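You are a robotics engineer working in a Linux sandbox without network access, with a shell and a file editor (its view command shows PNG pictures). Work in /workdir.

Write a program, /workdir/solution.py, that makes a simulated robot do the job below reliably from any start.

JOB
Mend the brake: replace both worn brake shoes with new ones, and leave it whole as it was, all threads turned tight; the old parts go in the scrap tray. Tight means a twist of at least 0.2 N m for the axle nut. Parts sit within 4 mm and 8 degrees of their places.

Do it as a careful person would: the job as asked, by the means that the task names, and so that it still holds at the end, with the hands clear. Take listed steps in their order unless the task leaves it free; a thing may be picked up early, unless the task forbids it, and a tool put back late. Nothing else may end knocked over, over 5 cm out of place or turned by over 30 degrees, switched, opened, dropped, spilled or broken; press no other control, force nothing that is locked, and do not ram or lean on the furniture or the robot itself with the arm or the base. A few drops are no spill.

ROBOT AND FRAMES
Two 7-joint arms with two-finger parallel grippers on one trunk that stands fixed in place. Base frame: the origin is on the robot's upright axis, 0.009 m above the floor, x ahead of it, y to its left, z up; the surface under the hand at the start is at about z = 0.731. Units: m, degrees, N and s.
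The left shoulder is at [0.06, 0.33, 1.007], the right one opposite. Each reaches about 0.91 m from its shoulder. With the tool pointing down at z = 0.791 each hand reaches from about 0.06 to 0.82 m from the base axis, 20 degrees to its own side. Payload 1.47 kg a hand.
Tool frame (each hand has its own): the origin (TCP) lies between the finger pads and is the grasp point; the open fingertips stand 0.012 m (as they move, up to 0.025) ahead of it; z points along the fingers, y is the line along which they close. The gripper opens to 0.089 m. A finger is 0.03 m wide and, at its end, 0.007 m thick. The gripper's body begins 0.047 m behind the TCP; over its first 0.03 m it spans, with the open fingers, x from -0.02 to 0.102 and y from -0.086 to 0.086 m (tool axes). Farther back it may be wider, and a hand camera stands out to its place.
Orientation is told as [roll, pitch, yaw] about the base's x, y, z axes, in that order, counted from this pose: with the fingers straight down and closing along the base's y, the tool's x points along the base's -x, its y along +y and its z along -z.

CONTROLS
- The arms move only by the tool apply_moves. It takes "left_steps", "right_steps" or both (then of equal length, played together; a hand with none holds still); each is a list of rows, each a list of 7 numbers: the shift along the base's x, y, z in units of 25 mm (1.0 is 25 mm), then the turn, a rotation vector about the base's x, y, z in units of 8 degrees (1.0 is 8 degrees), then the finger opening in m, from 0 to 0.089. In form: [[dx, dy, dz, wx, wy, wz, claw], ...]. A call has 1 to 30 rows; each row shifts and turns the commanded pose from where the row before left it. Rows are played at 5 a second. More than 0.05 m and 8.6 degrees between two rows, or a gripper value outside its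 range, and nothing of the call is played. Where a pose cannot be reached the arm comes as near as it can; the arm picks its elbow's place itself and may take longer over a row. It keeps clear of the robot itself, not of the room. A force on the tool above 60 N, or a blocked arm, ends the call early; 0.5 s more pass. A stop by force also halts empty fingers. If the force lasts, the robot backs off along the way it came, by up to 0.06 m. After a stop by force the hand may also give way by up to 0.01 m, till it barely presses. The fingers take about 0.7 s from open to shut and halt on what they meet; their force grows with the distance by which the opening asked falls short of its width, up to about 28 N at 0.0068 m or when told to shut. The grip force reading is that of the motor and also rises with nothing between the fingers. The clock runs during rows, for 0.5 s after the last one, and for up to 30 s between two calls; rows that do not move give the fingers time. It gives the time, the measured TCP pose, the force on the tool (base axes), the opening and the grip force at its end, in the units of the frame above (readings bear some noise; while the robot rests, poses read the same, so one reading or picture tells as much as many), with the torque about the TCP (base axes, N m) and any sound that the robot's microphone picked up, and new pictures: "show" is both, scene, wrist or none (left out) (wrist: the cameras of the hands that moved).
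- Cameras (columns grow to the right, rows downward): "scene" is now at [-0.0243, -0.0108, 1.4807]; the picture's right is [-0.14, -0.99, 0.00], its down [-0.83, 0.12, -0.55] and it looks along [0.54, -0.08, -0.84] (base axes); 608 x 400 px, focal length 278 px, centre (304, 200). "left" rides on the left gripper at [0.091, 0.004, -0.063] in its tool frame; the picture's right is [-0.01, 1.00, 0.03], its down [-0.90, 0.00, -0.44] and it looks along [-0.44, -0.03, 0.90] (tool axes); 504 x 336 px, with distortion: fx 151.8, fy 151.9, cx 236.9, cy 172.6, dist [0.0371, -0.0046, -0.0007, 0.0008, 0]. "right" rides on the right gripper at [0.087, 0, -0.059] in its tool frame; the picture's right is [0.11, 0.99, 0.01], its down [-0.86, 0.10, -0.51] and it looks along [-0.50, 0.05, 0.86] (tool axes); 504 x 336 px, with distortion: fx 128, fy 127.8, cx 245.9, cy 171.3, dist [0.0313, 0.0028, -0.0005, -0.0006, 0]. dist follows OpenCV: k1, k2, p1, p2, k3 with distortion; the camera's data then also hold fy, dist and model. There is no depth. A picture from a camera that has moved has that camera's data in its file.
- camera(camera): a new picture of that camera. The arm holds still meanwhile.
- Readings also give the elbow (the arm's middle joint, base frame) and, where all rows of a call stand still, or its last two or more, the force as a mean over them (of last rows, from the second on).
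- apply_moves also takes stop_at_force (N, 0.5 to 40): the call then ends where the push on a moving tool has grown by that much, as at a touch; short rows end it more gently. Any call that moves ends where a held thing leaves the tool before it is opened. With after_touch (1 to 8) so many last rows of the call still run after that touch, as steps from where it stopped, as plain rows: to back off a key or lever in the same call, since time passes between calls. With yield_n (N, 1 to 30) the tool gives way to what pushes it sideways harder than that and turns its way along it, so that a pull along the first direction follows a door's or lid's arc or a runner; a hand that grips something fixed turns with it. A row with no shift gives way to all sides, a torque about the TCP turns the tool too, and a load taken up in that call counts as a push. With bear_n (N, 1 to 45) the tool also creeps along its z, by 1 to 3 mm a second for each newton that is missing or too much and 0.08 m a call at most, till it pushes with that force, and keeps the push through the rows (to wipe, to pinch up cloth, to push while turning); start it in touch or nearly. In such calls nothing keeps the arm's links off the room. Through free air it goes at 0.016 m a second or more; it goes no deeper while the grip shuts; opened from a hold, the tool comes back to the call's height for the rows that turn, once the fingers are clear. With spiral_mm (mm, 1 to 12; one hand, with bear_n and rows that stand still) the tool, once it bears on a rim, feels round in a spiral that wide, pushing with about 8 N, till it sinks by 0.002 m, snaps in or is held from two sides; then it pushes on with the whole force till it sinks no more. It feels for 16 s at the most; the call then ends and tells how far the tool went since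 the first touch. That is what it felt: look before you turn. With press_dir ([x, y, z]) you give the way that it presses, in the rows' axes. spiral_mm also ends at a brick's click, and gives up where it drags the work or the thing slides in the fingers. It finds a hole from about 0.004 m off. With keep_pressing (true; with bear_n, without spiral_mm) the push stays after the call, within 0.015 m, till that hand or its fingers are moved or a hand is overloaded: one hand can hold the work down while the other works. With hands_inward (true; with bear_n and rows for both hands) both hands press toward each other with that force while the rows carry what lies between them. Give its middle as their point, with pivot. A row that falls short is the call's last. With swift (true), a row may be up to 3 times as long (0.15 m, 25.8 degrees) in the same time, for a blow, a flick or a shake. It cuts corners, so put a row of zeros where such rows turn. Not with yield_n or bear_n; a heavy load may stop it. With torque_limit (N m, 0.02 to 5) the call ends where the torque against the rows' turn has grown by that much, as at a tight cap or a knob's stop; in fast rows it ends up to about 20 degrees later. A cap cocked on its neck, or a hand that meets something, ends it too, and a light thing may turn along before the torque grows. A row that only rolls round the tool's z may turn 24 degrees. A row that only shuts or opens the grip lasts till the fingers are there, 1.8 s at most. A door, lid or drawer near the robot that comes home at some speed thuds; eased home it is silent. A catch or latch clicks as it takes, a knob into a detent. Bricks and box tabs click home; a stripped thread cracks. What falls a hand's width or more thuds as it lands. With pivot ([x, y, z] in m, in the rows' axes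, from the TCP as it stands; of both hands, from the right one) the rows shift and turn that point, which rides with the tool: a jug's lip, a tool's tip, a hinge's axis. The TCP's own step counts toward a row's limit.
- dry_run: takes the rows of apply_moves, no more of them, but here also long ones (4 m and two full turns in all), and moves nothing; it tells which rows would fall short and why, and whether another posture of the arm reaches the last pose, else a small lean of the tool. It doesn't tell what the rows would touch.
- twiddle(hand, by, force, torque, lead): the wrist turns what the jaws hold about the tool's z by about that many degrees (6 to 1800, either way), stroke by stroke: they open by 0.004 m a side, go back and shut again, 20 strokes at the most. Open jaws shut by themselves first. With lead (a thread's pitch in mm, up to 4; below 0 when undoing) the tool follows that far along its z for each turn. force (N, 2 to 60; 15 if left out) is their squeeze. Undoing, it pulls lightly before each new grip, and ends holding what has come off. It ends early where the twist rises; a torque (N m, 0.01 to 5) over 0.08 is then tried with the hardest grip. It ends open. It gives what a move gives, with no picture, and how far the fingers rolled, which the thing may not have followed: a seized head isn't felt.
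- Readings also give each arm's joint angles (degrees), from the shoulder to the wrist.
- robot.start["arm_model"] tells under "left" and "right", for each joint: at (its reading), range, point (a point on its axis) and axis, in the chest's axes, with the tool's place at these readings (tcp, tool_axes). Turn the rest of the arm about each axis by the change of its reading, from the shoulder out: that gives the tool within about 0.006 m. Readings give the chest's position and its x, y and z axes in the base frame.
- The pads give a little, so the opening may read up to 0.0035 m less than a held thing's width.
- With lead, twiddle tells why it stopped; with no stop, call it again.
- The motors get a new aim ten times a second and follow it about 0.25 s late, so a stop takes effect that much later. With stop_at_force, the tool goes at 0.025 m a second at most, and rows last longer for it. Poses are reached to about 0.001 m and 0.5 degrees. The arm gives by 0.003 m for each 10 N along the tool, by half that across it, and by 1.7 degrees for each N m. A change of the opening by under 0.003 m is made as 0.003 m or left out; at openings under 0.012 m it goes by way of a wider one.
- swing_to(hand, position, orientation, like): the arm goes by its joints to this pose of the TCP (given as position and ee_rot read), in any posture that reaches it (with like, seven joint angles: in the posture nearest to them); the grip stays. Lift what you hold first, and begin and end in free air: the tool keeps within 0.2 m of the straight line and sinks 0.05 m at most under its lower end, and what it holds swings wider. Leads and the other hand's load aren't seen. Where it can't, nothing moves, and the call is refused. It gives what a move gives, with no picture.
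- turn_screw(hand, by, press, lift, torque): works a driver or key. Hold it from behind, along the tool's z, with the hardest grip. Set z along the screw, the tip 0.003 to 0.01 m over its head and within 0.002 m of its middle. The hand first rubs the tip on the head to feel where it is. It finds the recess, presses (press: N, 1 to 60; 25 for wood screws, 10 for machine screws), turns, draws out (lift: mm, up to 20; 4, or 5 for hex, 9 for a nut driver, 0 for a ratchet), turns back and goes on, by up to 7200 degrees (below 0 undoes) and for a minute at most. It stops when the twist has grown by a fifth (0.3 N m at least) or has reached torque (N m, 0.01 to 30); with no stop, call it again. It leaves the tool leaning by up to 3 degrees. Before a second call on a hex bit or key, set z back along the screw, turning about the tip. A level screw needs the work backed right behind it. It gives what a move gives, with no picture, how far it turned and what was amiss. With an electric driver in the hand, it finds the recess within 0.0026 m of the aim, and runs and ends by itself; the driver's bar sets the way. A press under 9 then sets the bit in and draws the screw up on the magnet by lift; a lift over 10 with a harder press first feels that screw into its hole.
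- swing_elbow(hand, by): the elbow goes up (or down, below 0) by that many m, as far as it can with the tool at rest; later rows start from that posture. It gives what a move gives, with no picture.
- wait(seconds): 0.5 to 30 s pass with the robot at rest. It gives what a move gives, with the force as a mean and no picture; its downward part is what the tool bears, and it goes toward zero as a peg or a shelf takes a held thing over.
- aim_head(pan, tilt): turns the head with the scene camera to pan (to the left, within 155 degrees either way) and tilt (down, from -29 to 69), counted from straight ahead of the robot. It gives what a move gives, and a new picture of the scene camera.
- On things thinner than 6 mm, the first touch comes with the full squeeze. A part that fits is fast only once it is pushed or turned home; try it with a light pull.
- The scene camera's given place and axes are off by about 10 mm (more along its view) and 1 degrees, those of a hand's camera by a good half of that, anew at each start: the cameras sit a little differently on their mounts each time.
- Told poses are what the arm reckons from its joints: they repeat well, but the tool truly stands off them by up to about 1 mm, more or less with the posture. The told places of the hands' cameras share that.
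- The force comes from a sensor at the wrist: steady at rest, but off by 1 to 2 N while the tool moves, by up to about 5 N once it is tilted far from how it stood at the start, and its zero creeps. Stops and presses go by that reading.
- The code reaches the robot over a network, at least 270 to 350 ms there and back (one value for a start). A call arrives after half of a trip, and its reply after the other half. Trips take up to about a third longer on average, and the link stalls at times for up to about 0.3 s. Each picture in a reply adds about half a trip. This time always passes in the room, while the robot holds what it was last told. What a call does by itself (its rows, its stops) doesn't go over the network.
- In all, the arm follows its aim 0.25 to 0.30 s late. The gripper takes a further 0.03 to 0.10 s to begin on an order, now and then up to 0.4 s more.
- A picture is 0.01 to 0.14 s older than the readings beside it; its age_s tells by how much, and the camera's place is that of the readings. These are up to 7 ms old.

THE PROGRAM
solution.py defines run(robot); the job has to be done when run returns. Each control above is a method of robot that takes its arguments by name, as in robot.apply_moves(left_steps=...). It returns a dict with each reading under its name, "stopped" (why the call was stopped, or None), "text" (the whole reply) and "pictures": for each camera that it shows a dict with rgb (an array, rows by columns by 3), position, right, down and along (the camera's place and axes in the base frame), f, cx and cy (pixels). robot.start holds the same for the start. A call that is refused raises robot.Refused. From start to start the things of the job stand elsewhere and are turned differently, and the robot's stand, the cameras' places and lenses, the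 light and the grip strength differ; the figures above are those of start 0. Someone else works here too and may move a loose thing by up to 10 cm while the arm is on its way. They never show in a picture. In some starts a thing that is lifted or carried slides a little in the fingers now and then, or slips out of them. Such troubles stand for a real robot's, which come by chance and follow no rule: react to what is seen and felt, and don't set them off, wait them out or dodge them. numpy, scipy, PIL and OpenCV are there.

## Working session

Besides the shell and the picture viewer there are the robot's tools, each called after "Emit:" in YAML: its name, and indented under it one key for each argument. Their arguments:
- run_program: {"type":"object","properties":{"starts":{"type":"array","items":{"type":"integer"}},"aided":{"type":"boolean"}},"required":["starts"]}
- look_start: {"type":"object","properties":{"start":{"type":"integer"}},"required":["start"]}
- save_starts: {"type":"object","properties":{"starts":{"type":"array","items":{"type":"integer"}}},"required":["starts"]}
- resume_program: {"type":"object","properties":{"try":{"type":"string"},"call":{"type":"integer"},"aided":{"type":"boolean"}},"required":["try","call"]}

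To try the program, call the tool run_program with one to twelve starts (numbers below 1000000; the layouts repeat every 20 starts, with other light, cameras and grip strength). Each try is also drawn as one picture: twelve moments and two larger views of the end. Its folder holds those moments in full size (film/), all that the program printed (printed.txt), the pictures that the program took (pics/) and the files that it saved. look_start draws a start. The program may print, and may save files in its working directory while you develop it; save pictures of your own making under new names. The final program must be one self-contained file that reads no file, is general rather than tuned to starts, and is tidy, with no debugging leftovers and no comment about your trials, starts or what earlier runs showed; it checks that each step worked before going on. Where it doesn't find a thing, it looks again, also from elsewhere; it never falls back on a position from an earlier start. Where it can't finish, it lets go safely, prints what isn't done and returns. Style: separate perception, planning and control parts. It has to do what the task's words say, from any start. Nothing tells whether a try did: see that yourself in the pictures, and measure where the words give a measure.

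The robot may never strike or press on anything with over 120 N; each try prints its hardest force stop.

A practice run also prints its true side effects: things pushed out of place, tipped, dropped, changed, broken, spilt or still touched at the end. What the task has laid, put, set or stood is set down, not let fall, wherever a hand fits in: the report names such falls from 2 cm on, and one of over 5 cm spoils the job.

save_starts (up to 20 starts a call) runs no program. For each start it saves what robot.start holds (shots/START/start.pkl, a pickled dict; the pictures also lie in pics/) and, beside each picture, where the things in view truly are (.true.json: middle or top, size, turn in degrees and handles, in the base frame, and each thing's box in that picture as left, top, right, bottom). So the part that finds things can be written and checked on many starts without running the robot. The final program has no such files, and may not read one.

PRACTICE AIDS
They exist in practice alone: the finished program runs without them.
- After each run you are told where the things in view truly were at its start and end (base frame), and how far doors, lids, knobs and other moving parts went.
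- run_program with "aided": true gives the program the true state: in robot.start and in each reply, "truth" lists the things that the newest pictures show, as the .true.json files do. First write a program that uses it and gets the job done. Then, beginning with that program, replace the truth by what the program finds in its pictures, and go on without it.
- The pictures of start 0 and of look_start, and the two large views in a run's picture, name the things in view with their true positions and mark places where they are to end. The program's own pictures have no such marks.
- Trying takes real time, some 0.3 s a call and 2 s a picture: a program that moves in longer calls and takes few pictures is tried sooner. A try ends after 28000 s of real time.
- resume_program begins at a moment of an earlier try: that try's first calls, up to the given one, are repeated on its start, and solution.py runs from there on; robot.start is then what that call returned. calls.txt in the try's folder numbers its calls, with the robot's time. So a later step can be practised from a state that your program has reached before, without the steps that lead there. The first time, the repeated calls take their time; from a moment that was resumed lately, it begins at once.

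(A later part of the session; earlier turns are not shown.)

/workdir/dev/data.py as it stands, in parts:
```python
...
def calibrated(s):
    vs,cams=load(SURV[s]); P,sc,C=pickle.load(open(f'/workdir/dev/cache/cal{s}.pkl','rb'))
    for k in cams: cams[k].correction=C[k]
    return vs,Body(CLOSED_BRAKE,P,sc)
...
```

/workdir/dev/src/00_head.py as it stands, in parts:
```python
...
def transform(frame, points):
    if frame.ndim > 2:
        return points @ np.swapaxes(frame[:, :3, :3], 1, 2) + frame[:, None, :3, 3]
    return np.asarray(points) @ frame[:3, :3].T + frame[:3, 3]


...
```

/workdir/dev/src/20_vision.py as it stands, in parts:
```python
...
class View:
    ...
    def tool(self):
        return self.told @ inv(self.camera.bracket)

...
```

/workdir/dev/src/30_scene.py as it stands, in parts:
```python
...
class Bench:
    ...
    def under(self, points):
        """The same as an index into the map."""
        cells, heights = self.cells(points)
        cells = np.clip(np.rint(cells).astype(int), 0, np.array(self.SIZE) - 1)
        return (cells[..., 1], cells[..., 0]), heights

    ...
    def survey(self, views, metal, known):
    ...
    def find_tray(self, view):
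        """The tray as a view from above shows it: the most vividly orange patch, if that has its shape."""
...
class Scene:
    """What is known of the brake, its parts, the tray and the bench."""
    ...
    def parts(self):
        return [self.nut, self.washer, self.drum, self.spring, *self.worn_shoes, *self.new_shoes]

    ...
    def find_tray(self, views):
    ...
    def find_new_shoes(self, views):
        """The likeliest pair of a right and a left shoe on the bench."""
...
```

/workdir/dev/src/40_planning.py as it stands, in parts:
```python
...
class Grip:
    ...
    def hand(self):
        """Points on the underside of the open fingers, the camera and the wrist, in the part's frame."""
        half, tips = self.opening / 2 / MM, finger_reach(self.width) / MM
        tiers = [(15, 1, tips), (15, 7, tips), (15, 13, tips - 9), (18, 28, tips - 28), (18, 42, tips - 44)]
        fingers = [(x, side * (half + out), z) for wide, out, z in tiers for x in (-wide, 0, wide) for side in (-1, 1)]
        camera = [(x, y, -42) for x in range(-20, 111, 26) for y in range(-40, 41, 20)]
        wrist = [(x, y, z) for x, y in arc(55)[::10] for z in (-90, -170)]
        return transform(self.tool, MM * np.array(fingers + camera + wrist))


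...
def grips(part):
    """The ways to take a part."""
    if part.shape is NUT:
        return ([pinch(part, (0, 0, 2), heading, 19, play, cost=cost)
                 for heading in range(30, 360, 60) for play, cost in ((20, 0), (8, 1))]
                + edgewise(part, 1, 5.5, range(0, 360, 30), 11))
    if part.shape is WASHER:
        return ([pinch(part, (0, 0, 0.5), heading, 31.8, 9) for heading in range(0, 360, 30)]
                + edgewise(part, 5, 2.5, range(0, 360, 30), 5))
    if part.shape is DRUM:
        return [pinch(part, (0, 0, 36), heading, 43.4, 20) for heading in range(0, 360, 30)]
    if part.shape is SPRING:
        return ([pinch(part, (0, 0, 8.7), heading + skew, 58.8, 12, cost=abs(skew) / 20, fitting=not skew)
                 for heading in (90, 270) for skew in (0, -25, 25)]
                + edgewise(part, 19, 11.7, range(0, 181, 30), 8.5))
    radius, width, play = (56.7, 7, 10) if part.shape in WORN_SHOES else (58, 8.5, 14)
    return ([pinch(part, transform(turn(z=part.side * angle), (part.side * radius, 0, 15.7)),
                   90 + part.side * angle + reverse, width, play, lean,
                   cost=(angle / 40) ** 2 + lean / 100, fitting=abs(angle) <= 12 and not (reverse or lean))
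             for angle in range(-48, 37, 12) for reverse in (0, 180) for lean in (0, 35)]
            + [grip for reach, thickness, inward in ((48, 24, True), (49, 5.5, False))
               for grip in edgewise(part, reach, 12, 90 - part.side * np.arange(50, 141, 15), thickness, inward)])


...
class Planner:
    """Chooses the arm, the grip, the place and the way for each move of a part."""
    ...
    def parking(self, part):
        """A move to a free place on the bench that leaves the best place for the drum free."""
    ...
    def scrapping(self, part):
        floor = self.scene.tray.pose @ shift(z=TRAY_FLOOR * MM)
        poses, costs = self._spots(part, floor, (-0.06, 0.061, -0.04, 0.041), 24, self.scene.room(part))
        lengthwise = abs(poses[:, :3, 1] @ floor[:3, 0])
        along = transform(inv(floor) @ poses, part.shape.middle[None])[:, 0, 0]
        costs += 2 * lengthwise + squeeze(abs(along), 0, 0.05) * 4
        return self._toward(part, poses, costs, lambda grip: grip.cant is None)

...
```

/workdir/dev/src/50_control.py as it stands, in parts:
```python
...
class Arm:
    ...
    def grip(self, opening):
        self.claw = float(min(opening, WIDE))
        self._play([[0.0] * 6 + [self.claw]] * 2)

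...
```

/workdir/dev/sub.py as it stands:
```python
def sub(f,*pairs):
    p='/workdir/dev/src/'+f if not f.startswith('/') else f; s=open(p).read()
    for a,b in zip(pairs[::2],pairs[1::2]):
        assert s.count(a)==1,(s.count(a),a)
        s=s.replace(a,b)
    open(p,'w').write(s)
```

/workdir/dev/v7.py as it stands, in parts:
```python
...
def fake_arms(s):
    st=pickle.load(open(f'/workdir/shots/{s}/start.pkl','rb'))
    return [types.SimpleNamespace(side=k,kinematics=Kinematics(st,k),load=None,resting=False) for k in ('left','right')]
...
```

```bash
cd /workdir && cat dev/src/50_control.py; cat dev/dbg.py; cat dev/build.sh dev/par.sh dev/v7.py
```

```text
# ======================================================================================
# Control: one arm with its gripper and camera
# ======================================================================================

WIDE = 0.089


class Arm:
    ROW_SHIFT, ROW_TURN, ROWS = 0.025, 8.0, 30

    def __init__(self, robot, side):
        self.robot, self.side = robot, side
        self.kinematics = Kinematics(robot.start, side)
        self.load, self.hold = None, None  # the part in the fingers, and the grip on it
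        self.trim = np.eye(4)              # from heights as its camera sees them to heights as it feels them
        self.resting = False
        self._read(robot.start)
        self.aim, self.claw = self.pose, min(self.opening, WIDE)
        self.camera = Camera(side, inv(self.pose) @ told_frame(robot.start["pictures"][side]))

    def _read(self, reply):
        angles = Rotation.from_euler("xyz", reply[f"{self.side}_ee_rot"], degrees=True)
        self.pose = shift(*reply[f"{self.side}_position"]) @ turn(*angles.as_rotvec(degrees=True)) @ turn(y=180)
        self.opening = reply[f"{self.side}_gripper_width"]
        self.stop = reply.get("stopped") or ""
        if self.stop:
            self.aim = self.pose
        if self.load:
            self.load.pose = self.pose @ inv(self.hold.tool)
            if "left the tool" in self.stop or self.opening < self.hold.width - 0.004:
                part, self.load = self.load, None
                raise Setback(f"the {part.name} slipped out of the fingers")

    @property
    def arrived(self):
        return not self.stop and distance(self.pose, self.aim) < 0.006 and norm(rotation_between(self.pose, self.aim)) < 3

    def _play(self, rows, **options):
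        self._read(self.robot.apply_moves(**{f"{self.side}_steps": rows}, **options))

    def look(self):
        return View(self.robot.camera(camera=self.side)["pictures"][self.side], self.camera, self.opening)

    def grip(self, opening):
        self.claw = float(min(opening, WIDE))
        self._play([[0.0] * 6 + [self.claw]] * 2)

    def move(self, *targets, step=0.03, touch=None):
        """Go from pose to pose in straight lines, with touch only till that force is felt. Tells if nothing stopped it."""
        rows = []
        for target in targets:
            way, twist = target[:3, 3] - self.aim[:3, 3], rotation_between(self.aim, target)
            count = int(max(norm(way) / step, norm(twist) / self.ROW_TURN)) + 1
            rows += [[*(np.r_[way / self.ROW_SHIFT, twist / self.ROW_TURN] / count).tolist(), self.claw]] * count
            self.aim = target
        for done in range(0, len(rows), self.ROWS):
            self._play(rows[done:done + self.ROWS], **({"stop_at_force": touch} if touch else {}))
            if self.stop:
                return False
        return True

    def feel(self, target, touch, step=0.005):
        """Go toward a pose till something is met twice at the same place. Tells how far the pose still is."""
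        met = None
        for _ in range(12):
            if self.move(target, step=step, touch=touch) or met is not None and distance(met, self.pose) < 0.0015:
                break
            met = self.pose
        return distance(self.aim, target)

    def swing(self, target):
        """Go to a pose by the joints, into the upright posture; in a straight line if the robot finds no such way."""
        angles = Rotation.from_matrix((target @ turn(y=180))[:3, :3]).as_euler("xyz", degrees=True)
        self.resting = False
        try:
            reply = self.robot.swing_to(hand=self.side, position=target[:3, 3].tolist(), orientation=angles.tolist(),
                                        like=self.kinematics.posture(target).tolist())
        except self.robot.Refused:
            self.move(*self.kinematics.route(self.aim, target, 8)[1:])
        else:
            self.aim = target
            self._read(reply)
        if not self.arrived:
            raise Setback(f"the {self.side} arm did not get where it was sent")

    def rise(self, z):
        if self.aim[2, 3] < z - MM:
            self.move(at_height(self.aim, z))

    def travel(self, target, clear):
        """Go to a pose, or to the place over it at the clear height, without sinking below that."""
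        self.rise(clear)
        stages = int(abs(self.kinematics.radius(target) - self.kinematics.radius(self.aim)) / 0.15) + 2
        for pose in self.kinematics.route(self.aim, at_height(target, max(clear, target[2, 3])), stages)[1:]:
            self.swing(pose)

    def retire(self, clear):
        if not self.resting:
            self.travel(self.kinematics.rest(), clear)
            self.resting = True

    def take(self, part, grip):
        self.hold = grip
        self.grip(0)
        if abs(self.opening - grip.width) > 0.0035:
            raise Setback(f"the fingers did not close on the {part.name}")
        self.load, self.hold = part, replace(grip, width=self.opening)

    def release(self):
        """Open the fingers a little and draw them back."""
        self.load = None
        self.grip(min(self.hold.opening, self.hold.width + 0.011))
        self.move(self.aim @ shift(z=-0.03), step=0.01)

    def twiddle(self, **options):
        """Turn what is between the fingers stroke by stroke. Tells why that stopped, if it did."""
        self._read(self.robot.twiddle(hand=self.side, **options))
        self.aim, self.claw = self.pose, self.opening
        return self.stop




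# ---------------- practice logging ----------------
import pickle, traceback, time as _time
np.set_printoptions(precision=1,suppress=True,linewidth=200)
LOG=[]; STATE={'n':0,'truth':[], 't':0}
TRUE={'axle nut':'axle nut','washer':'axle washer','drum':'ribbed alloy drum','return spring':'horseshoe return spring','worn':'worn brake shoe','new':'new brake shoe'}
def say(*a): print('[%d %.0fs]'%(STATE['n'],STATE['t']),*a)
class Spy:
    def __init__(s,r): s.r=r; s.start=r.start; s.Refused=r.Refused
    def __getattr__(s,k):
        def f(**kw):
            STATE['n']+=1
            r=getattr(s.r,k)(**kw); STATE['t']=r.get('time_s',STATE['t'])
            for name,p in (r.get('pictures') or {}).items():
                STATE['truth']=r.get('truth') or []; job=STATE['job']; arm={a.side:a for a in job.arms}.get(name)
                sc=job.scene
                LOG.append(dict(tag=[x.name for x in traceback.extract_stack() if x.name not in('f','g','<lambda>','run','look','look_from')][-1],n=STATE['n'],cam=name,pic=p,opening=arm and arm.opening,bracket=arm and arm.camera.bracket,truth=r.get('truth'),
                    load=arm and arm.load and arm.load.name,parts=sc and {q.name:q.pose for q in sc.parts},tray=sc and sc.tray and (sc.tray.pose,sc.tray.scale)))
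            if r.get('stopped') or k=='twiddle':
                side=kw.get('hand') or ('left' if 'left_steps' in kw else 'right')
                say('  ',k,side[0],'STOP',(r.get('stopped') or '')[:150 if k=='twiddle' else 24],np.array(r[side+'_position'])*1000,r[side+'_force'],r[side+'_gripper_width'],(r[side+'_ee_rot'],r[side+'_torque']) if k=='twiddle' else '')
            for key in r:
                if 'sound' in key and r[key]: say('   SOUND',r[key])
            return r
        return f
def off(part):
    ts=[t for t in STATE['truth'] if t['name']==(TRUE.get(part.name) or TRUE[part.name.split()[0]])]
    c=transform(part.placing,{'washer':(0,0,2.5),'axle nut':(0,0,5.5),'drum':(0,0,31.2),'return spring':(0,-4.7,8)}.get(part.name) or (part.side*(32 if 'new' in part.name else 30.7),0,12))
    if not ts: return ''
    t=min(ts,key=lambda t:norm(c-t['centre'])); return 'err %s yaw %.0f/%s tilt %s'%((c-t['centre'])*1000,bearing(part.pose[:3,0]),t.get('yaw'),t.get('tilt'))
def trace(cls,name,show):
    f=getattr(cls,name)
    def g(*a,**k):
        before=a[1].pose if len(a)>1 and isinstance(a[1],Part) else None
        r=f(*a,**k); say(name,show(a,r,before)); return r
    setattr(cls,name,g)
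_ag=agreement
def agreement(o): STATE['ag']=_ag(o); return STATE['ag']
def moved(a,r,b): return '%s %s ag %.2f moved %s %s %s'%(a[1].name,r,STATE['ag'],(a[1].middle-replace(a[1],pose=b).middle)*1000,rotation_between(b,a[1].pose),off(a[1]))
for n in ('confirm','follow'): trace(Scene,n,moved)
trace(Scene,'sight_stand',lambda a,r,b:'ag %.2f %s'%(STATE['ag'],(a[0].stand.pose-a[0].frame)[:3,3]*1000))
for n in ('parking','scrapping','fitting'): trace(Planner,n,lambda a,r,b:'== %s %s cost %.1f %s %s'%(a[1].name,r.arm.side,r.cost,'STOPOVER'*r.stopover,(r.goal@r.grip.tool)[:3,3]*1000))
trace(Job,'survey',lambda a,r,b:'%s scale %.3f'%(a[0].scene.frame[:3,3]*1000,a[0].scene.scale))
_init=Job.__init__
def _i(s,r): STATE['job']=s; _init(s,r)
Job.__init__=_i
_si=Setback.__init__
Setback.__init__=lambda s,*a:(say('SETBACK',*a),_si(s,*a))[1]
_wd=Job.withdraw
def _w(s):
    if STATE.get('setback') and s.scene:
        arm=[a for a in s.arms if not a.resting][0]; x,y,_=transform(inv(s.scene.frame),arm.pose[:3,3])
        if not arm.load:
            arm.rise(s.cruise); arm.grip(WIDE)
            for dx,dy in((0,0),(.1,0),(0,-.1),(-.1,0)): s.look_from(arm,s.planner.overview(arm,x+dx,y+dy))
    _wd(s)
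Job.withdraw=_w
_run=run
def run(robot):
    try: _run(Spy(robot))
    except Exception: print(traceback.format_exc())
    finally:
        job=STATE['job']
        LOG.append(dict(corr={a.side:a.camera.correction for a in job.arms},frame=job.scene and job.scene.frame,scale=job.scene and job.scene.scale))
        pickle.dump(LOG,open('log.pkl','wb')); open('trace.txt','w').write('\n'.join(TRACE)+'\n')
TRACE=[]
def say(*a):
    TRACE.append(' '.join(map(str,('[%d %.0fs]'%(STATE['n'],STATE['t']),*a))))
    if a[0]=='SETBACK': print(TRACE[-1]); STATE['setback']=1
cd /workdir; cat dev/src/*.py dev/dbg.py > solution.py; python -c "import solution" && echo built
export OMP_NUM_THREADS=1; python $1 0 > /tmp/a0 2>&1 & python $1 1 > /tmp/a1 2>&1; wait; cat /tmp/a0 /tmp/a1
python -c "
import cv2,numpy as np
try: cv2.imwrite('/workdir/dev/m.png',np.hstack([cv2.imread(f'/tmp/m{i}.png') for i in (0,1)]))
except Exception: pass"
# dry planning of the whole job on the surveyed layouts
from data import *
import types
ims=[]
def fake_arms(s):
    st=pickle.load(open(f'/workdir/shots/{s}/start.pkl','rb'))
    return [types.SimpleNamespace(side=k,kinematics=Kinematics(st,k),load=None,resting=False) for k in ('left','right')]
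for s in range(int(sys.argv[1]),20,2):
    vs,b=calibrated(s); t=time.time(); S=Scene(b); M=[v for v in vs if v.tag=='map']
    ok=S.find_nut(vs[3:7]); n=tr(vs,'axle nut')[0]
    S.find_tray(vs[1:3]); S.find_new_shoes(M); S.bench.survey(vs[1:],[b],S.bodies)
    0 and print(s,'nut',ok,(S.nut.middle-n['centre'])*1000,'%.1f'%((bearing(S.nut.pose[:3,0])-n['yaw']+30)%60-30),[round(distance(a.pose,c.pose)*1000) for a,c in zip(S.new_shoes,things(s,b))],'%.1fs'%(time.time()-t))
    P=Planner(S,fake_arms(s)); im=draw_bench(S.bench,vs[0],str(s))[::-1].copy(); out=[]; t=time.time()
    def do(part,m):
        out.append('%s:%s%.1f%s'%(part.name[:6],m.arm.side[0],m.cost,'*'*m.stopover+'/'*int(m.grip.tool[2,2]>-0.9))); part.pose=m.goal
        if not S.on_brake(m.goal):
            for c in S.bench.cells(transform(m.goal,part.footprint))[0]: cv2.circle(im,tuple(map(int,c)),1,(0,255,0) if not m.stopover else (255,0,255),-1)
    try:
        [P.sounding(a) for a in P.arms]
        for p in S.parts[:4]: do(p,P.parking(p))
        for p in S.worn_shoes[::-1]: do(p,P.scrapping(p))
        for p in S.new_shoes+S.parts[3::-1]:
            for i in range(3):
                m=P.fitting(p); do(p,m)
                if not m.stopover: break
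            if p.side: out.append('shut:'+P.shutting(p)[0].side[0]); p.pose=S.seat(p)
    except Trouble as e: out.append(str(e))
    print(s,*out,'%.1fs'%(time.time()-t)); ims.append(im[::-1])
sheet(ims,2,f'/tmp/m{sys.argv[1]}.png')
```

```bash
cd /workdir && cat dev/src/60_job.py
```

```text
# ======================================================================================
# The job
# ======================================================================================

PITCH = 1.75  # of the axle's thread (mm)
TIGHT = 0.4   # the twist for the nut (N m)
HOVER = shift(z=-0.028)  # from a grip back to where the hand takes its last look

# Places in the brake's frame over which the hands look down on the bench.
VIEWPOINTS = {"left": ((-0.22, -0.08), (-0.03, -0.16)), "right": ((0.3, -0.02), (0.13, -0.13))}
FURTHER_VIEWPOINTS = (((-0.2, 0.02), (0.2, -0.05)), ((-0.3, -0.04), (0.1, 0.02)), ((-0.12, -0.12), (0.28, -0.14)))


class Job:
    ATTEMPTS = 10

    def __init__(self, robot):
        self.robot = robot
        self.arms = [Arm(robot, side) for side in ("left", "right")]
        self.scene = self.planner = None
        self.cruise = BENCH_HEIGHT + CRUISE + 0.01

    def steps(self):
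        return [
            ("find the brake, the new shoes and the scrap tray", self.survey),
            ("take off the nut", lambda: self.park(self.scene.nut)),
            ("take off the washer", lambda: self.park(self.scene.washer)),
            ("take off the drum", lambda: self.park(self.scene.drum)),
            ("take off the spring", lambda: self.park(self.scene.spring)),
            ("scrap the left shoe", lambda: self.scrap(self.scene.worn_shoes[1])),
            ("scrap the right shoe", lambda: self.scrap(self.scene.worn_shoes[0])),
            ("fit the right shoe", lambda: self.fit_shoe(self.scene.new_shoes[0])),
            ("fit the left shoe", lambda: self.fit_shoe(self.scene.new_shoes[1])),
            ("fit the spring", lambda: self.fit(self.scene.spring)),
            ("fit the drum", lambda: self.fit(self.scene.drum)),
            ("fit the washer", lambda: self.fit(self.scene.washer)),
            ("fit and tighten the nut", lambda: self.fit(self.scene.nut)),
            ("see that both worn shoes lie in the tray", self.check_tray)]

    # ---- Looking

    def send(self, arm, target):
        """Bring an arm to a pose, or over it, with the other arm out of the way."""
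        for other in self.arms:
            if other is not arm:
                other.retire(self.cruise)
        arm.travel(target, self.cruise)

    def look_from(self, arm, pose, opening):
        self.send(arm, pose)
        if abs(arm.claw - opening) > MM / 10:
            arm.grip(opening)
        return arm.look()

    def look_down(self, arm, place):
        return self.look_from(arm, looking_down(arm, place @ shift(z=0.3)), WIDE)

    def look_round(self, arm, centre, openings):
        """Views from a hand that turns over a point, one for each opening of its fingers."""
        over = shift(*centre[:2], self.cruise)
        headings = arm.kinematics.outward(over) + np.linspace(-140, 140, len(openings))
        return [self.look_from(arm, arm.kinematics.within_reach(over @ turn(z=heading) @ DOWN), opening)
                for heading, opening in zip(headings, openings)]

    def measure_brake(self, pan):
        """Find the brake and correct the hands' cameras by it. Returns it with the far and the near views."""
        for arm in self.arms:
            arm.retire(self.cruise)
        brake = spot_brake(View(self.robot.aim_head(pan=pan, tilt=54)["pictures"]["scene"], Camera("scene")))
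        overviews, close_views = [], []
        for arm in sorted(self.arms, key=lambda arm: arm.kinematics.radius(brake.pose)):
            far = [self.look_down(arm, brake.pose @ shift(*place)) for place in VIEWPOINTS[arm.side]]
            near = self.look_round(arm, brake.pose[:3, 3], (0.07, 0.05, 0.035, 0.018))
            calibrate(arm.camera, far + near, brake, first=not overviews)
            overviews, close_views = overviews + far, close_views + near
        self.scene = Scene(brake)
        self.scene.find_nut(close_views)
        return brake, overviews, close_views

    def survey(self):
        brake, overviews, close_views = first_success(self.measure_brake, (0, 25, -25))
        scene = self.scene
        self.planner, self.cruise = Planner(scene, self.arms), scene.cruise

        def find_things(viewpoints):
            for place in (scene.frame @ shift(*viewpoint) for viewpoint in viewpoints):
                overviews.append(self.look_down(self.planner.nearest_arm(place), place))
            scene.find_tray(overviews)
            scene.find_new_shoes(overviews)
            scene.bench.survey(overviews + close_views, [brake], scene.bodies)

        first_success(find_things, ((), *FURTHER_VIEWPOINTS))
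        for arm in sorted(self.arms, key=lambda arm: arm.resting):
            self.touch_bench(arm)

    def touch_bench(self, arm):
        pose, opening = self.planner.sounding(arm)
        self.send(arm, pose)
        arm.grip(opening)
        arm.feel(shift(z=0.007) @ pose, 6)
        arm.feel(shift(z=-0.007) @ pose, 3.5, 0.0015)
        if distance(arm.pose, pose) < 0.005:
            arm.trim = shift(z=arm.pose[2, 3] - pose[2, 3])

    def find(self, part):
        """Look for a part that has fallen or has been moved."""
        def seen_near(centre):
            views = self.look_round(self.planner.nearest_arm(shift(*centre)), centre, [WIDE] * 5)
            return self.scene.locate(part, views, centre)

        for centre in self.planner.lookouts(part):
            if seen_near(centre) and (norm((part.middle - centre)[:2]) < 0.05 or seen_near(self.planner.lookouts(part)[0])):
                return
        raise Trouble(f"the {part.name} is nowhere to be seen")

    def find_tray(self):
        def look(offset):
            place = shift(*self.scene.tray.pose[:3, 3]) @ shift(*offset)
            self.scene.find_tray([self.look_down(self.planner.nearest_arm(place), place)])

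        first_success(look, [(0, 0), (-0.08, 0), (0, 0.08), (0, -0.08)])

    def look_after(self, bodies):
        for body in bodies:
            if body is self.scene.tray:
                self.find_tray()
            else:
                self.find(body)

    # ---- Taking a part

    def approach(self, part, plan):
        """Plan a move and bring its hand over the part. Whatever is no longer in its place is looked for first."""
        sought = []
        while True:
            move = plan(part)
            view = self.look_from(move.arm, part.pose @ move.grip.tool @ HOVER, move.grip.opening)
            gone = self.scene.missing(view, part) + ([] if self.scene.confirm(part, view) else [part])
            gone = [body for body in gone if body not in sought]
            if not gone:
                return move
            self.look_after(gone)
            sought += gone

    def pick_up(self, part, move):
        arm, grip, scene = move.arm, move.grip, self.scene
        arm.hold = grip
        arm.feel(part.pose @ grip.tool @ HOVER, 8)
        if not scene.confirm(part, arm.look()):
            raise Setback(f"the {part.name} is not where it was")
        target = arm.trim @ part.pose @ grip.tool
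        arm.move(target @ HOVER)
        if arm.feel(target, 4, 0.003) > 0.003:
            raise Setback(f"the fingers met something beside the {part.name}")
        if abs(arm.pose[2, 3] - target[2, 3]) > 0.0004 and not arm.stop:
            arm.move(shift(z=target[2, 3] - arm.pose[2, 3]) @ arm.aim)
        if part is scene.nut and scene.on_axle(part):
            self.unscrew(arm)
        arm.take(part, grip)

    def centre_on_axle(self, arm):
        upright = turn(z=bearing(arm.pose[:3, 0])) @ DOWN
        arm.move(shift(*self.scene.stand.pose[:2, 3], arm.pose[2, 3]) @ upright)

    def unscrew(self, arm):
        for _ in range(6):
            if "come off" in arm.twiddle(by=-720, force=30, lead=-PITCH * self.scene.scale):
                return
            self.centre_on_axle(arm)
        raise Setback("the axle nut does not come off")

    # ---- Putting a part down

    def bring(self, arm, goal):
        """Lift the load clear and carry it to over a pose."""
        way = self.planner.way(arm, goal @ arm.hold.tool)
        if way[0, 2, 3] > arm.aim[2, 3] and arm.feel(way[0], 25) > 0.005:
            name, arm.load = arm.load.name, None
            raise Setback(f"the {name} does not come free")
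        arm.move(*way[1:], step=0.015)
        if not arm.arrived:
            arm.travel(way[-1], self.cruise + 0.03)

    def follow(self, arm, view):
        self.scene.follow(arm.load, view)
        arm.hold = replace(arm.hold, tool=inv(arm.load.pose) @ arm.pose)

    def set_down(self, part, move):
        arm = move.arm
        self.bring(arm, move.goal)
        self.follow(arm, arm.look())
        target = arm.trim @ move.goal @ arm.hold.tool
        arm.move(at_height(target, arm.aim[2, 3]))
        arm.feel(shift(z=0.008) @ target, 8)
        if arm.feel(shift(z=-0.006) @ target, 4, 0.0015) > 0.02:
            self.scene.blocked.append(replace(part, pose=move.goal))
            raise Setback(f"something is in the way of the {part.name}")
        arm.release()
        part.pose = move.goal
        if not (part.flat and self.scene.confirm(part, arm.look())):
            self.find(part)

    def aim_at_seat(self, arm, on_stand):
        """Where the load has to go, by a look at both it and the brake."""
        view = arm.look()
        self.follow(arm, view)
        self.scene.sight_stand(view)
        return self.scene.stand.pose @ on_stand

    def insert(self, part, move):
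        arm, scene = move.arm, self.scene
        over = shift(z=(part.entry - part.level) * MM * scene.scale + 0.006) @ arm.trim
        on_stand = inv(scene.stand.pose) @ move.goal
        self.bring(arm, move.goal)
        arm.feel(shift(z=0.003) @ over @ move.goal @ arm.hold.tool, 8)
        for count, offset in enumerate([(0, 0), (0, 0), *arc(0.0012)[::15], *arc(0.0022, 30, 390)[::10]]):
            if count < 2:
                goal = self.aim_at_seat(arm, on_stand)
            target = shift(*offset) @ goal @ arm.hold.tool
            arm.move(over @ target)
            short = arm.feel(shift(z=-0.004) @ arm.trim @ target, 10 if part is scene.drum else 4, 0.0015) - 0.004
            if part is scene.nut or short < 0.003:
                break
            arm.move(over @ target, step=0.005)
        else:
            raise Setback(f"the {part.name} does not go into its place")
        if part is scene.nut:
            arm.load = None
            self.screw_on(arm)
            goal = goal @ turn(z=bearing((inv(goal) @ arm.pose @ inv(arm.hold.tool))[:3, 0]))
        arm.release()
        part.pose = goal
        if not scene.confirm(part, arm.look()):
            raise Setback(f"the {part.name} does not sit in its place")

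    def screw_on(self, arm):
        start = arm.pose
        for _ in range(9):
            stop = arm.twiddle(by=540, force=30, lead=PITCH * self.scene.scale, torque=TIGHT)
            if "torque" in stop or "twist" in stop:
                break
            self.centre_on_axle(arm)
        if "torque asked" not in stop or distance(start, arm.pose) < 0.005:
            raise Setback("the axle nut does not run down its thread till it is tight")

    def shut(self, shoe):
        """Push a shoe on its pin against the cam. Tells whether it lies there."""
        arm, start, end = self.planner.shutting(shoe)
        self.send(arm, start)
        arm.grip(0)
        arm.feel(arm.trim @ start, 8)
        arm.feel(arm.trim @ end, 6, 0.0015)
        back = shift(*0.3 * (start - end)[:3, 3]) @ arm.aim
        arm.move(back, shift(z=0.04) @ back, step=0.01)
        shoe.pose = self.scene.seat(shoe)
        return self.scene.confirm(shoe, arm.look()) and distance(shoe.pose, self.scene.seat(shoe)) < 0.003

    # ---- Whole steps

    def carry(self, part, plan):
        """Move a part as planned, and deal with whatever goes wrong on the way."""
        for _ in range(self.ATTEMPTS):
            move = None
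            try:
                if any(arm.load for arm in self.arms):
                    self.put_aside(part)
                move = self.approach(part, plan)
                self.pick_up(part, move)
                (self.insert if self.scene.on_brake(move.goal) else self.set_down)(part, move)
                if not move.stopover:
                    return
            except Setback as setback:
                print(f"Trying again: {setback}.")
                if move:
                    move.grip.cost += 0.3
                if not any(arm.load for arm in self.arms):
                    self.open_hands()
                    self.find(part)
        raise Trouble(f"the {part.name} could not be moved")

    def open_hands(self):
        for arm in self.arms:
            if arm.hold and not arm.resting:
                arm.release()

    def put_aside(self, part):
        self.set_down(part, self.planner.parking(part))
        if part is self.scene.spring:
            for shoe in self.scene.new_shoes:
                if self.scene.on_brake(shoe.pose):
                    self.shut(shoe)

    def park(self, part):
        self.carry(part, self.planner.parking)

    def scrap(self, shoe):
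        self.carry(shoe, self.planner.scrapping)

    def fit(self, part):
        self.carry(part, self.planner.fitting)

    def fit_shoe(self, shoe):
        for _ in range(3):
            self.fit(shoe)
            if self.shut(shoe) or self.shut(shoe):
                return
            self.find(shoe)
        raise Trouble(f"the {shoe.name} does not shut")

    def check_tray(self):
        scene = self.scene
        for _ in range(3):
            place = scene.tray.pose
            self.look_after(scene.missing(self.look_down(self.planner.nearest_arm(place), place)))
            strays = [shoe for shoe in scene.worn_shoes if not scene.in_tray(shoe)]
            if not strays:
                return
            self.scrap(strays[0])
        raise Trouble("a worn shoe does not stay in the tray")

    def withdraw(self):
        """Set down whatever is still held, and take both hands clear."""
        for arm in self.arms:
            with suppress(Trouble, Setback, self.robot.Refused):
                if arm.load:
                    self.set_down(arm.load, self.planner.parking(arm.load))
            with suppress(Setback, self.robot.Refused):
                if arm.load:
                    arm.feel(at_height(arm.aim, self.scene.frame[2, 3]), 4, 0.002)
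                    arm.release()
                arm.retire(self.cruise)


def first_success(action, variants):
    """Try an action with one variant after the other, till it has no setback."""
    for variant in variants:
        try:
            return action(variant)
        except Setback as setback:
            reason = str(setback)
    raise Trouble(reason)


def run(robot):
    job = Job(robot)
    steps = job.steps()
    try:
        while steps:
            steps[0][1]()
            steps.pop(0)
        print("The brake has its new shoes and is closed tight; the worn shoes lie in the scrap tray.")
    except (Trouble, Setback, robot.Refused) as trouble:
        print(f"Stopped: {trouble}. Not done: {'; '.join(name for name, _ in steps)}.")
    job.withdraw()
```

```bash
cd /workdir/dev && grep -n "SPRING" -A2 src_v1/40_planning.py | head -20; grep -n "def hand" -A14 src_v1/40_planning.py; cat sub.py; cat data.py; cat lib.py | head -60; grep -h "spring" ../runs/021_start12/trace.txt | head
```

```text
133:    if part.shape is SPRING:
134-        return [pinch(part, (0, 0, 10), heading, 58.8, 12) for heading in (90, 270)]
135-    worn = part.shape in WORN_SHOES
107:    def hand(self):
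108-        """Points on the underside of the open hand and its camera, in the part's frame."""
109-        half, tips = self.opening / 2 / MM, finger_reach(self.width) / MM
110-        tiers = [(-15, 15, half + 7, tips), (-15, 15, half + 13, tips - 12), (-18, 18, half + 28, tips - 32),
111-                 (-18, 18, half + 42, tips - 48), (-20, 110, 40, -45)]
112-        return transform(self.tool, MM * np.array([
113-            (x, y, z) for back, front, side, z in tiers
114-            for x in np.linspace(back, front, (front - back) // 15 + 1) for y in np.linspace(-side, side, 5)]))
115-
116-
117-def pinch(part, place, heading, width, play, lean=0, **remarks):
118-    """A grip with the fingertips' lowest edge or corner at a place (mm) of the part's drawing."""
119-    width *= part.scale * MM
120-    corner = shift(-0.005) @ turn(y=-lean) @ shift(0.015) if lean else np.eye(4)
121-    tips = shift(*np.array(place) * part.scale * MM) @ turn(z=heading) @ corner
def sub(f,*pairs):
    p='/workdir/dev/src/'+f if not f.startswith('/') else f; s=open(p).read()
    for a,b in zip(pairs[::2],pairs[1::2]):
        assert s.count(a)==1,(s.count(a),a)
        s=s.replace(a,b)
    open(p,'w').write(s)
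from lib import *
import glob,re
def load(folder):
    L=pickle.load(open(folder+'/log.pkl','rb')); cams={}; vs=[]
    for e in L:
        if 'pic' not in e: continue
        c=cams.setdefault(e['cam'],Camera(e['cam'],e['bracket'])); v=View(e['pic'],c,e['opening']); v.tag=e['tag']; v.truth=e['truth']; v.e=e; vs.append(v)
    return vs,cams
def tr(vs,name):
    out={}
    for v in vs:
        for t in v.truth or []:
            if t['name']==name: out[t.get('tilt',0)>90]=t
    return [out[k] for k in sorted(out)]
SURV={int(re.search(r'start(\d+)',f).group(1)):f for f in glob.glob('/workdir/runs/01[345]_start*')}
def calibrated(s):
    vs,cams=load(SURV[s]); P,sc,C=pickle.load(open(f'/workdir/dev/cache/cal{s}.pkl','rb'))
    for k in cams: cams[k].correction=C[k]
    return vs,Body(CLOSED_BRAKE,P,sc)
def things(s,b):
    P,S,shoes=pickle.load(open(f'/workdir/dev/cache/things{s}.pkl','rb'))
    return [Body(sh,p,b.scale) for sh,p in zip(NEW_SHOES,shoes)]
def draw_bench(B,view,label=''):
    im=sample(view.image,view.project(B.ground))[:,:,::-1].astype('u1').copy()
    col=cv2.applyColorMap(np.clip(B.heights*1270,0,255).astype('u1'),cv2.COLORMAP_TURBO); im[B.heights>0]=col[B.heights>0]; im[~B.top]//=3
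    im=im[::-1].copy(); cv2.putText(im,label,(3,20),0,0.7,(0,255,255),2); return im
def replay(f):
    """views of a run, with the scene set to what the program believed at each"""
    L=pickle.load(open(f+'/log.pkl','rb')); last=L[-1]; vs,cams=load(f)
    for k,c in last['corr'].items():
        if k in cams: cams[k].correction=c
    sc=Scene(Body(CLOSED_BRAKE,last['frame'],last['scale'])); sc.new_shoes=sc.shoes(NEW_SHOES,'new')
    for v in vs:
        if not v.e.get('parts'): continue
        for p in sc.parts: p.pose=v.e['parts'].get(p.name,p.pose)
        if v.e.get('tray'): sc.tray=Body(TRAY,*v.e['tray'])
        yield sc,v
import glob,pickle,sys,time
for _f in sorted(glob.glob('/workdir/dev/src/*.py')): exec(compile(open(_f).read(),_f,'exec'),globals())
np.set_printoptions(precision=2,suppress=True,linewidth=170)
def overlay(view,outs,z=4,crop=True,size=None,label='',gam=1.0,pad=12,dots=True):
    pts=np.vstack([o.pixels() for o in outs]) if outs else np.zeros((0,2))
    H,W=view.image.shape[:2]
    if crop and len(pts):
        c=(pts.min(0)+pts.max(0))/2; h=(pts.max(0)-pts.min(0)).max()/2+pad
        size=size or 500; z=size/(2*h); o0=c-h; wh=(size,size)
    else:
        o0=np.zeros(2); wh=(int(W*z),int(H*z))
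        if size: z=size/W; wh=(size,size)
    M=np.array([[z,0,-o0[0]*z],[0,z,-o0[1]*z]])
    im=cv2.warpAffine(((view.image/255)**gam*255)[:,:,::-1].astype('u1'),M,wh,flags=cv2.INTER_CUBIC)
    for o in outs*dots:
        o.match(1.2)
        for p,b in zip((o.pixels()-o0)*z,o.belief):
            cv2.circle(im,(int(p[0]*16),int(p[1]*16)),14,(0,255,0) if b>0.3 else (255,0,255),-1,cv2.LINE_AA,4)
    cv2.putText(im,label,(3,14),0,0.45,(0,0,0),3); cv2.putText(im,label,(3,14),0,0.45,(0,255,255),1)
    return im
def sheet(ims,nc=3,name='/workdir/dev/m.png'):
    ims=list(ims)
    while len(ims)%nc: ims.append(ims[0]*0)
    cv2.imwrite(name,np.vstack([np.hstack(ims[i:i+nc]) for i in range(0,len(ims),nc)]))
def dims(outs,shape,tols=(3,2,1.2,1.2)):
    """per-loop corrections (dx, dy, offset, foot, top) that best explain the matches"""
    walls=shape.walls; outs=[o for o in outs if o.body.shape is shape and len(o.points)]
    info=[]
    for o in outs:
        best=np.full(len(o.points),1e9); B=np.zeros((len(o.points),3,5*len(walls)))
        for k,(pr,loop) in enumerate(walls):
            s=np.roll(loop,-1,0)-loop; L=norm(s,axis=1); t=s/L[:,None]
            d=o.points[:,None,:2]-loop; a=np.clip((d*t).sum(2),0,L); e=norm(d-a[...,None]*t,axis=2); j=e.argmin(1); e=e.min(1)
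            z=o.points[:,2]; vert=o.tangents[:,2]>0.5
            e=e+np.where(vert,np.maximum(0,np.maximum(pr.foot-z,z-pr.top)),np.minimum(abs(z-pr.foot),abs(z-pr.top)))
            m=e<best-1e-6; best[m]=e[m]; B[m]=0
            B[m,0,5*k]=1; B[m,1,5*k+1]=1; B[m,0,5*k+2]=t[j[m],1]; B[m,1,5*k+2]=-t[j[m],0]
            f=(z[m]-pr.foot)/(pr.top-pr.foot); B[m,2,5*k+3]=1-f; B[m,2,5*k+4]=f
        info.append((o,o.points.copy(),B))
    def arrange(v):
        for o,p,B in info: o.points=p+B@v
    v=adjust(lambda:outs,arrange,np.tile([1,1,2,2,2],len(walls)),tols).reshape(-1,5)
    for k,(pr,loop) in enumerate(walls):
        n=[sum((o.belief*(B[:,2,5*k+j]>0.99)).sum() for o,p,B in info) for j in (3,4)]; N=[sum((B[:,2,5*k+j]>0.99).sum() for o,p,B in info) for j in (3,4)]
        print(k,'c',(loop.max(0)+loop.min(0))/2,'half',np.ptp(loop,axis=0)/2,'| dxy',v[k,:2],'off %.2f'%v[k,2],'foot %.1f (%d/%d) top %.1f (%d/%d)'%(pr.foot+v[k,3],n[0],N[0],pr.top+v[k,4],n[1],N[1]))grep: ../runs/021_start12/trace.txt: No such file or directory
```

```bash
cd /workdir/dev && python - <<'E'
from sub import sub
sub('40_planning.py','''        tiers = [(15, 1, tips), (15, 7, tips), (15, 13, tips - 9), (18, 28, tips - 28), (18, 42, tips - 44)]
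        fingers = [(x, side * (half + out), z) for wide, out, z in tiers for x in (-wide, 0, wide) for side in (-1, 1)]
        camera = [(x, y, -42) for x in range(-20, 111, 26) for y in range(-40, 41, 20)]
        wrist = [(x, y, z) for x, y in arc(55)[::10] for z in (-90, -170)]
        return transform(self.tool, MM * np.array(fingers + camera + wrist))
''','''        tiers = [(15, 1, 0), (15, 7, 0), (15, 13, 10), (18, 20, 24), (18, 28, 30), (18, 35, 38), (18, 42, 46)]
        fingers = [(x, side * (half + out), tips - back)
                   for wide, out, back in tiers for x in np.linspace(-wide, wide, 5) for side in (-1, 1)]
        camera = [(x, y, -44) for x in range(35, 111, 15) for y in range(-40, 41, 16)]
        wrist = [(x, y, z) for x, y in arc(55)[::6] for z in (-90, -170)]
        return transform(self.tool, MM * np.array(fingers + camera + wrist))
''','(0, 0, 8.7)','(0, 0, 9.7)')
E
bash par.sh v7.py
```

```text
0 axle n:r0.2 washer:l0.2 drum:r0.5 return:r0.9 worn l:l1.4/ worn r:l0.9 new ri:r3.9* new ri:l0.1 shut:l new le:l0.2 shut:l return:r0.2 drum:r0.0 washer:l0.0 axle n:r0.1 7.4s
2 axle n:l0.2 washer:l0.2 drum:l0.4 return:r0.8 worn l:l1.3/ worn r:l1.2 new ri:r1.4* new ri:r0.1 shut:l new le:l0.4 shut:l return:r0.3 drum:l0.0 washer:l0.1 axle n:l0.1 6.6s
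4 axle n:r0.2 washer:l0.2 drum:l0.8 return:l0.8 worn l:l1.2/ worn r:l0.8 new ri:l0.1 shut:l new le:r1.1* new le:l0.2 shut:l return:l0.2 drum:l0.0 washer:l0.0 axle n:r0.1 6.9s
6 axle n:l0.2 washer:r0.3 drum:r1.8 return:l1.1 worn l:l1.3/ worn r:l1.1 new ri:r0.2 shut:l new le:l0.2 shut:l return:l0.7 drum:r0.0 washer:r0.1 axle n:l0.1 5.6s
8 axle n:l0.2 washer:l0.2 drum:l1.4 return:l1.0 worn l:l0.9 worn r:l1.2 new ri:r3.5* new ri:r1.4 shut:r new le:r1.3* new le:l0.2 shut:l return:l0.2 drum:l0.0 washer:l0.0 axle n:l0.1 8.4s
10 axle n:l0.2 washer:r0.2 drum:l1.4 return:l0.6 worn l:l1.1/ worn r:l1.0 new ri:r0.2 shut:r new le:r1.2* new le:l0.2 shut:l return:l0.3 drum:l0.0 washer:r0.1 axle n:l0.1 7.9s
12 axle n:l0.2 washer:l0.2 drum:l0.2 return:r0.6 worn l:l1.4/ worn r:l1.4/ new ri:r0.3 shut:l new le:l0.2 shut:l return:r0.2 drum:l0.0 washer:l0.1 axle n:l0.1 6.3s
14 axle n:r0.2 washer:l0.2 drum:l1.3 return:r1.0 worn l:l0.8 worn r:l0.9 new ri:r0.3 shut:l new le:l0.2 shut:l return:r0.2 drum:l0.0 washer:l0.0 axle n:r0.1 5.6s
16 axle n:l0.2 washer:l0.2 drum:l0.5 return:l0.8 worn l:l1.3/ worn r:l1.4/ new ri:r1.3 shut:l new le:r1.3* new le:r0.2 shut:l return:l0.2 drum:l0.0 washer:l0.1 axle n:l0.1 8.1s
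18 axle n:l0.5 washer:l0.6 drum:l2.0 return:l1.1 worn l:l0.8 worn r:l1.2/ new ri:r1.3 shut:r new le:r1.2* new le:l0.2 shut:l return:l0.5 drum:l0.2 washer:l0.3 axle n:l0.4 7.1s
1 axle n:l0.2 washer:r0.2 drum:l2.2 return:l0.9 worn l:l0.8 worn r:l0.7 new ri:r0.1 shut:l new le:l0.2 shut:l return:l0.2 drum:l0.0 washer:r0.0 axle n:l0.1 6.8s
3 axle n:r0.2 washer:r0.2 drum:r1.2 return:r1.3 worn l:l1.3/ worn r:l1.1 new ri:r1.8* new ri:l0.1 shut:l new le:l0.2 shut:l return:r0.3 drum:r0.0 washer:l0.1 axle n:r0.1 6.7s
5 axle n:l0.2 washer:r0.2 drum:l0.3 return:r1.1 worn l:l1.3/ worn r:l1.3/ new ri:r0.2 shut:l new le:l0.2 shut:l return:r0.3 drum:l0.0 washer:l0.1 axle n:l0.1 6.5s
7 axle n:l0.2 washer:r0.2 drum:l1.8 return:r1.1 worn l:l1.2/ worn r:l1.0 new ri:r0.1 shut:l new le:l0.2 shut:l return:r0.3 drum:l0.0 washer:l0.1 axle n:l0.1 6.2s
9 axle n:l0.2 washer:l0.2 drum:l0.5 return:l1.1 worn l:r1.0/ worn r:l1.0/ new ri:r0.3 shut:l new le:l0.2 shut:l return:l0.2 drum:l0.0 washer:l0.1 axle n:l0.1 6.1s
11 axle n:r0.2 washer:l0.2 drum:l1.5 return:l0.6 worn l:l1.1/ worn r:l0.9 new ri:r0.8 shut:r new le:r0.8 shut:l return:l0.2 drum:l0.0 washer:l0.0 axle n:r0.1 6.9s
13 axle n:l0.2 washer:r0.2 drum:r0.7 return:l0.5 worn l:l1.4/ worn r:l1.5/ new ri:r0.2 shut:l new le:r1.3* new le:l0.2 shut:l return:l0.3 drum:r0.0 washer:l0.0 axle n:l0.1 8.1s
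15 axle n:l0.2 washer:l0.2 drum:r1.0 return:l0.7 worn l:l1.3/ worn r:l1.1 new ri:r0.3 shut:r new le:r1.2* new le:r0.2 shut:l return:l0.2 drum:r0.0 washer:l0.0 axle n:l0.1 7.4s
17 axle n:l0.2 washer:l0.2 drum:l0.7 return:r0.6 worn l:l1.4/ worn r:l1.6/ new ri:l0.4 shut:l new le:r0.2 shut:l return:r0.2 drum:l0.0 washer:l0.1 axle n:l0.1 5.6s
19 axle n:l0.2 washer:l0.2 drum:r1.6 return:l0.8 worn l:l1.3/ worn r:l1.4/ new ri:r1.3* new ri:r0.3 shut:l new le:l0.3 shut:l return:l0.2 drum:r0.0 washer:l0.1 axle n:l0.1 6.9s
```

```bash
cd /workdir/dev && cat > v8.py <<'E'
from data import *
import types
exec(open('v7.py').read().split('for s in range')[0])
for s in (1,14):
    vs,b=calibrated(s); S=Scene(b); M=[v for v in vs if v.tag=='map']
    S.find_tray(vs[1:3]); S.find_new_shoes(M); S.bench.survey(vs[1:],[b],S.bodies)
    P=Planner(S,fake_arms(s))
    for p in S.parts[:4]: p.pose=P.parking(p).goal
    p=S.worn_shoes[1]; m=P.scrapping(p); print(S.scale,m.cost,m.grip.cost,m.grip.tool[:3]*[1,1,1,1000])
    pts=transform(inv(S.frame)@p.pose,m.grip.hand)*1000; r=norm(pts[:,:2],axis=1); print(pts[r<16])
    room=S.room(p); c=S.bench.under(S.frame[:3,3])[0]; print(room.heights[c[0]-5:c[0]+6,c[1]-5:c[1]+6]*1000)
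E
python v8.py
```

```text
1.0025584107539058 0.7862863544352087 0.0 [[  0.     1.     0.   -56.85]
 [  1.    -0.    -0.     0.  ]
 [  0.     0.    -1.    41.35]]
[[-13.34  -0.    87.83]
 [ -6.34  -9.    95.83]
 [ -6.34  -0.    95.83]
 [ -6.34   9.    95.83]]
[[ 34.09  34.09  34.09  34.09  34.09  34.09  34.09  34.09  34.09  34.09  34.09]
 [ 34.09  34.09  59.15  59.15  59.15  59.15  59.15  59.15  59.15  34.09  34.09]
 [ 34.09  34.09  59.15  96.25  96.25  96.25  96.25  96.25  59.15  59.15  34.09]
 [ 34.09  59.15  59.15  96.25  96.25 117.8   96.25  96.25  96.25  59.15  34.09]
 [ 59.15  59.15  96.25 117.8  117.8  117.8  117.8   96.25  96.25  59.15  34.09]
 [ 59.15  59.15  96.25 117.8  117.8  117.8  117.8  117.8   96.25  59.15  34.09]
 [ 59.15  59.15  96.25 117.8  117.8  117.8  117.8   96.25  96.25  59.15  34.09]
 [ 34.09  59.15  59.15  96.25 117.8  117.8  117.8   96.25  96.25  59.15  34.09]
 [ 34.09  34.09  59.15  59.15  96.25  96.25  96.25  59.15  59.15  59.15  34.09]
 [ 34.09  34.09  34.09  59.15  59.15  59.15  59.15  59.15  59.15  34.09  34.09]
 [ 34.09  34.09  34.09  34.09  59.15  59.15  59.15  34.09  34.09  34.09  34.09]]
1.0024227139856843 0.7880783682713439 0.0 [[ -0.    -1.    -0.   -56.84]
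 [ -1.     0.     0.     0.  ]
 [  0.     0.    -1.    41.35]]
[[-13.33  -0.    87.82]
 [ -6.33   9.    95.82]
 [ -6.33  -0.    95.82]
 [ -6.33  -9.    95.82]]
[[ 34.08  34.08  34.08  34.08  34.08  34.08  34.08  34.08  34.08  34.08  34.08]
 [ 34.08  34.08  59.14  59.14  59.14  59.14  59.14  59.14  59.14  34.08  34.08]
 [ 34.08  34.08  59.14  96.23  96.23  96.23  96.23  96.23  59.14  59.14  34.08]
 [ 34.08  59.14  59.14  96.23  96.23 117.78  96.23  96.23  96.23  59.14  34.08]
 [ 59.14  59.14  96.23 117.78 117.78 117.78 117.78  96.23  96.23  59.14  34.08]
 [ 59.14  59.14  96.23 117.78 117.78 117.78 117.78 117.78  96.23  59.14  34.08]
 [ 59.14  59.14  96.23 117.78 117.78 117.78 117.78  96.23  96.23  59.14  34.08]
 [ 34.08  59.14  59.14  96.23 117.78 117.78 117.78  96.23  96.23  59.14  34.08]
 [ 34.08  34.08  59.14  59.14  96.23  96.23  96.23  59.14  59.14  59.14  34.08]
 [ 34.08  34.08  34.08  59.14  59.14  59.14  59.14  59.14  59.14  34.08  34.08]
 [ 34.08  34.08  34.08  34.08  59.14  59.14  59.14  34.08  34.08  34.08  34.08]]
```

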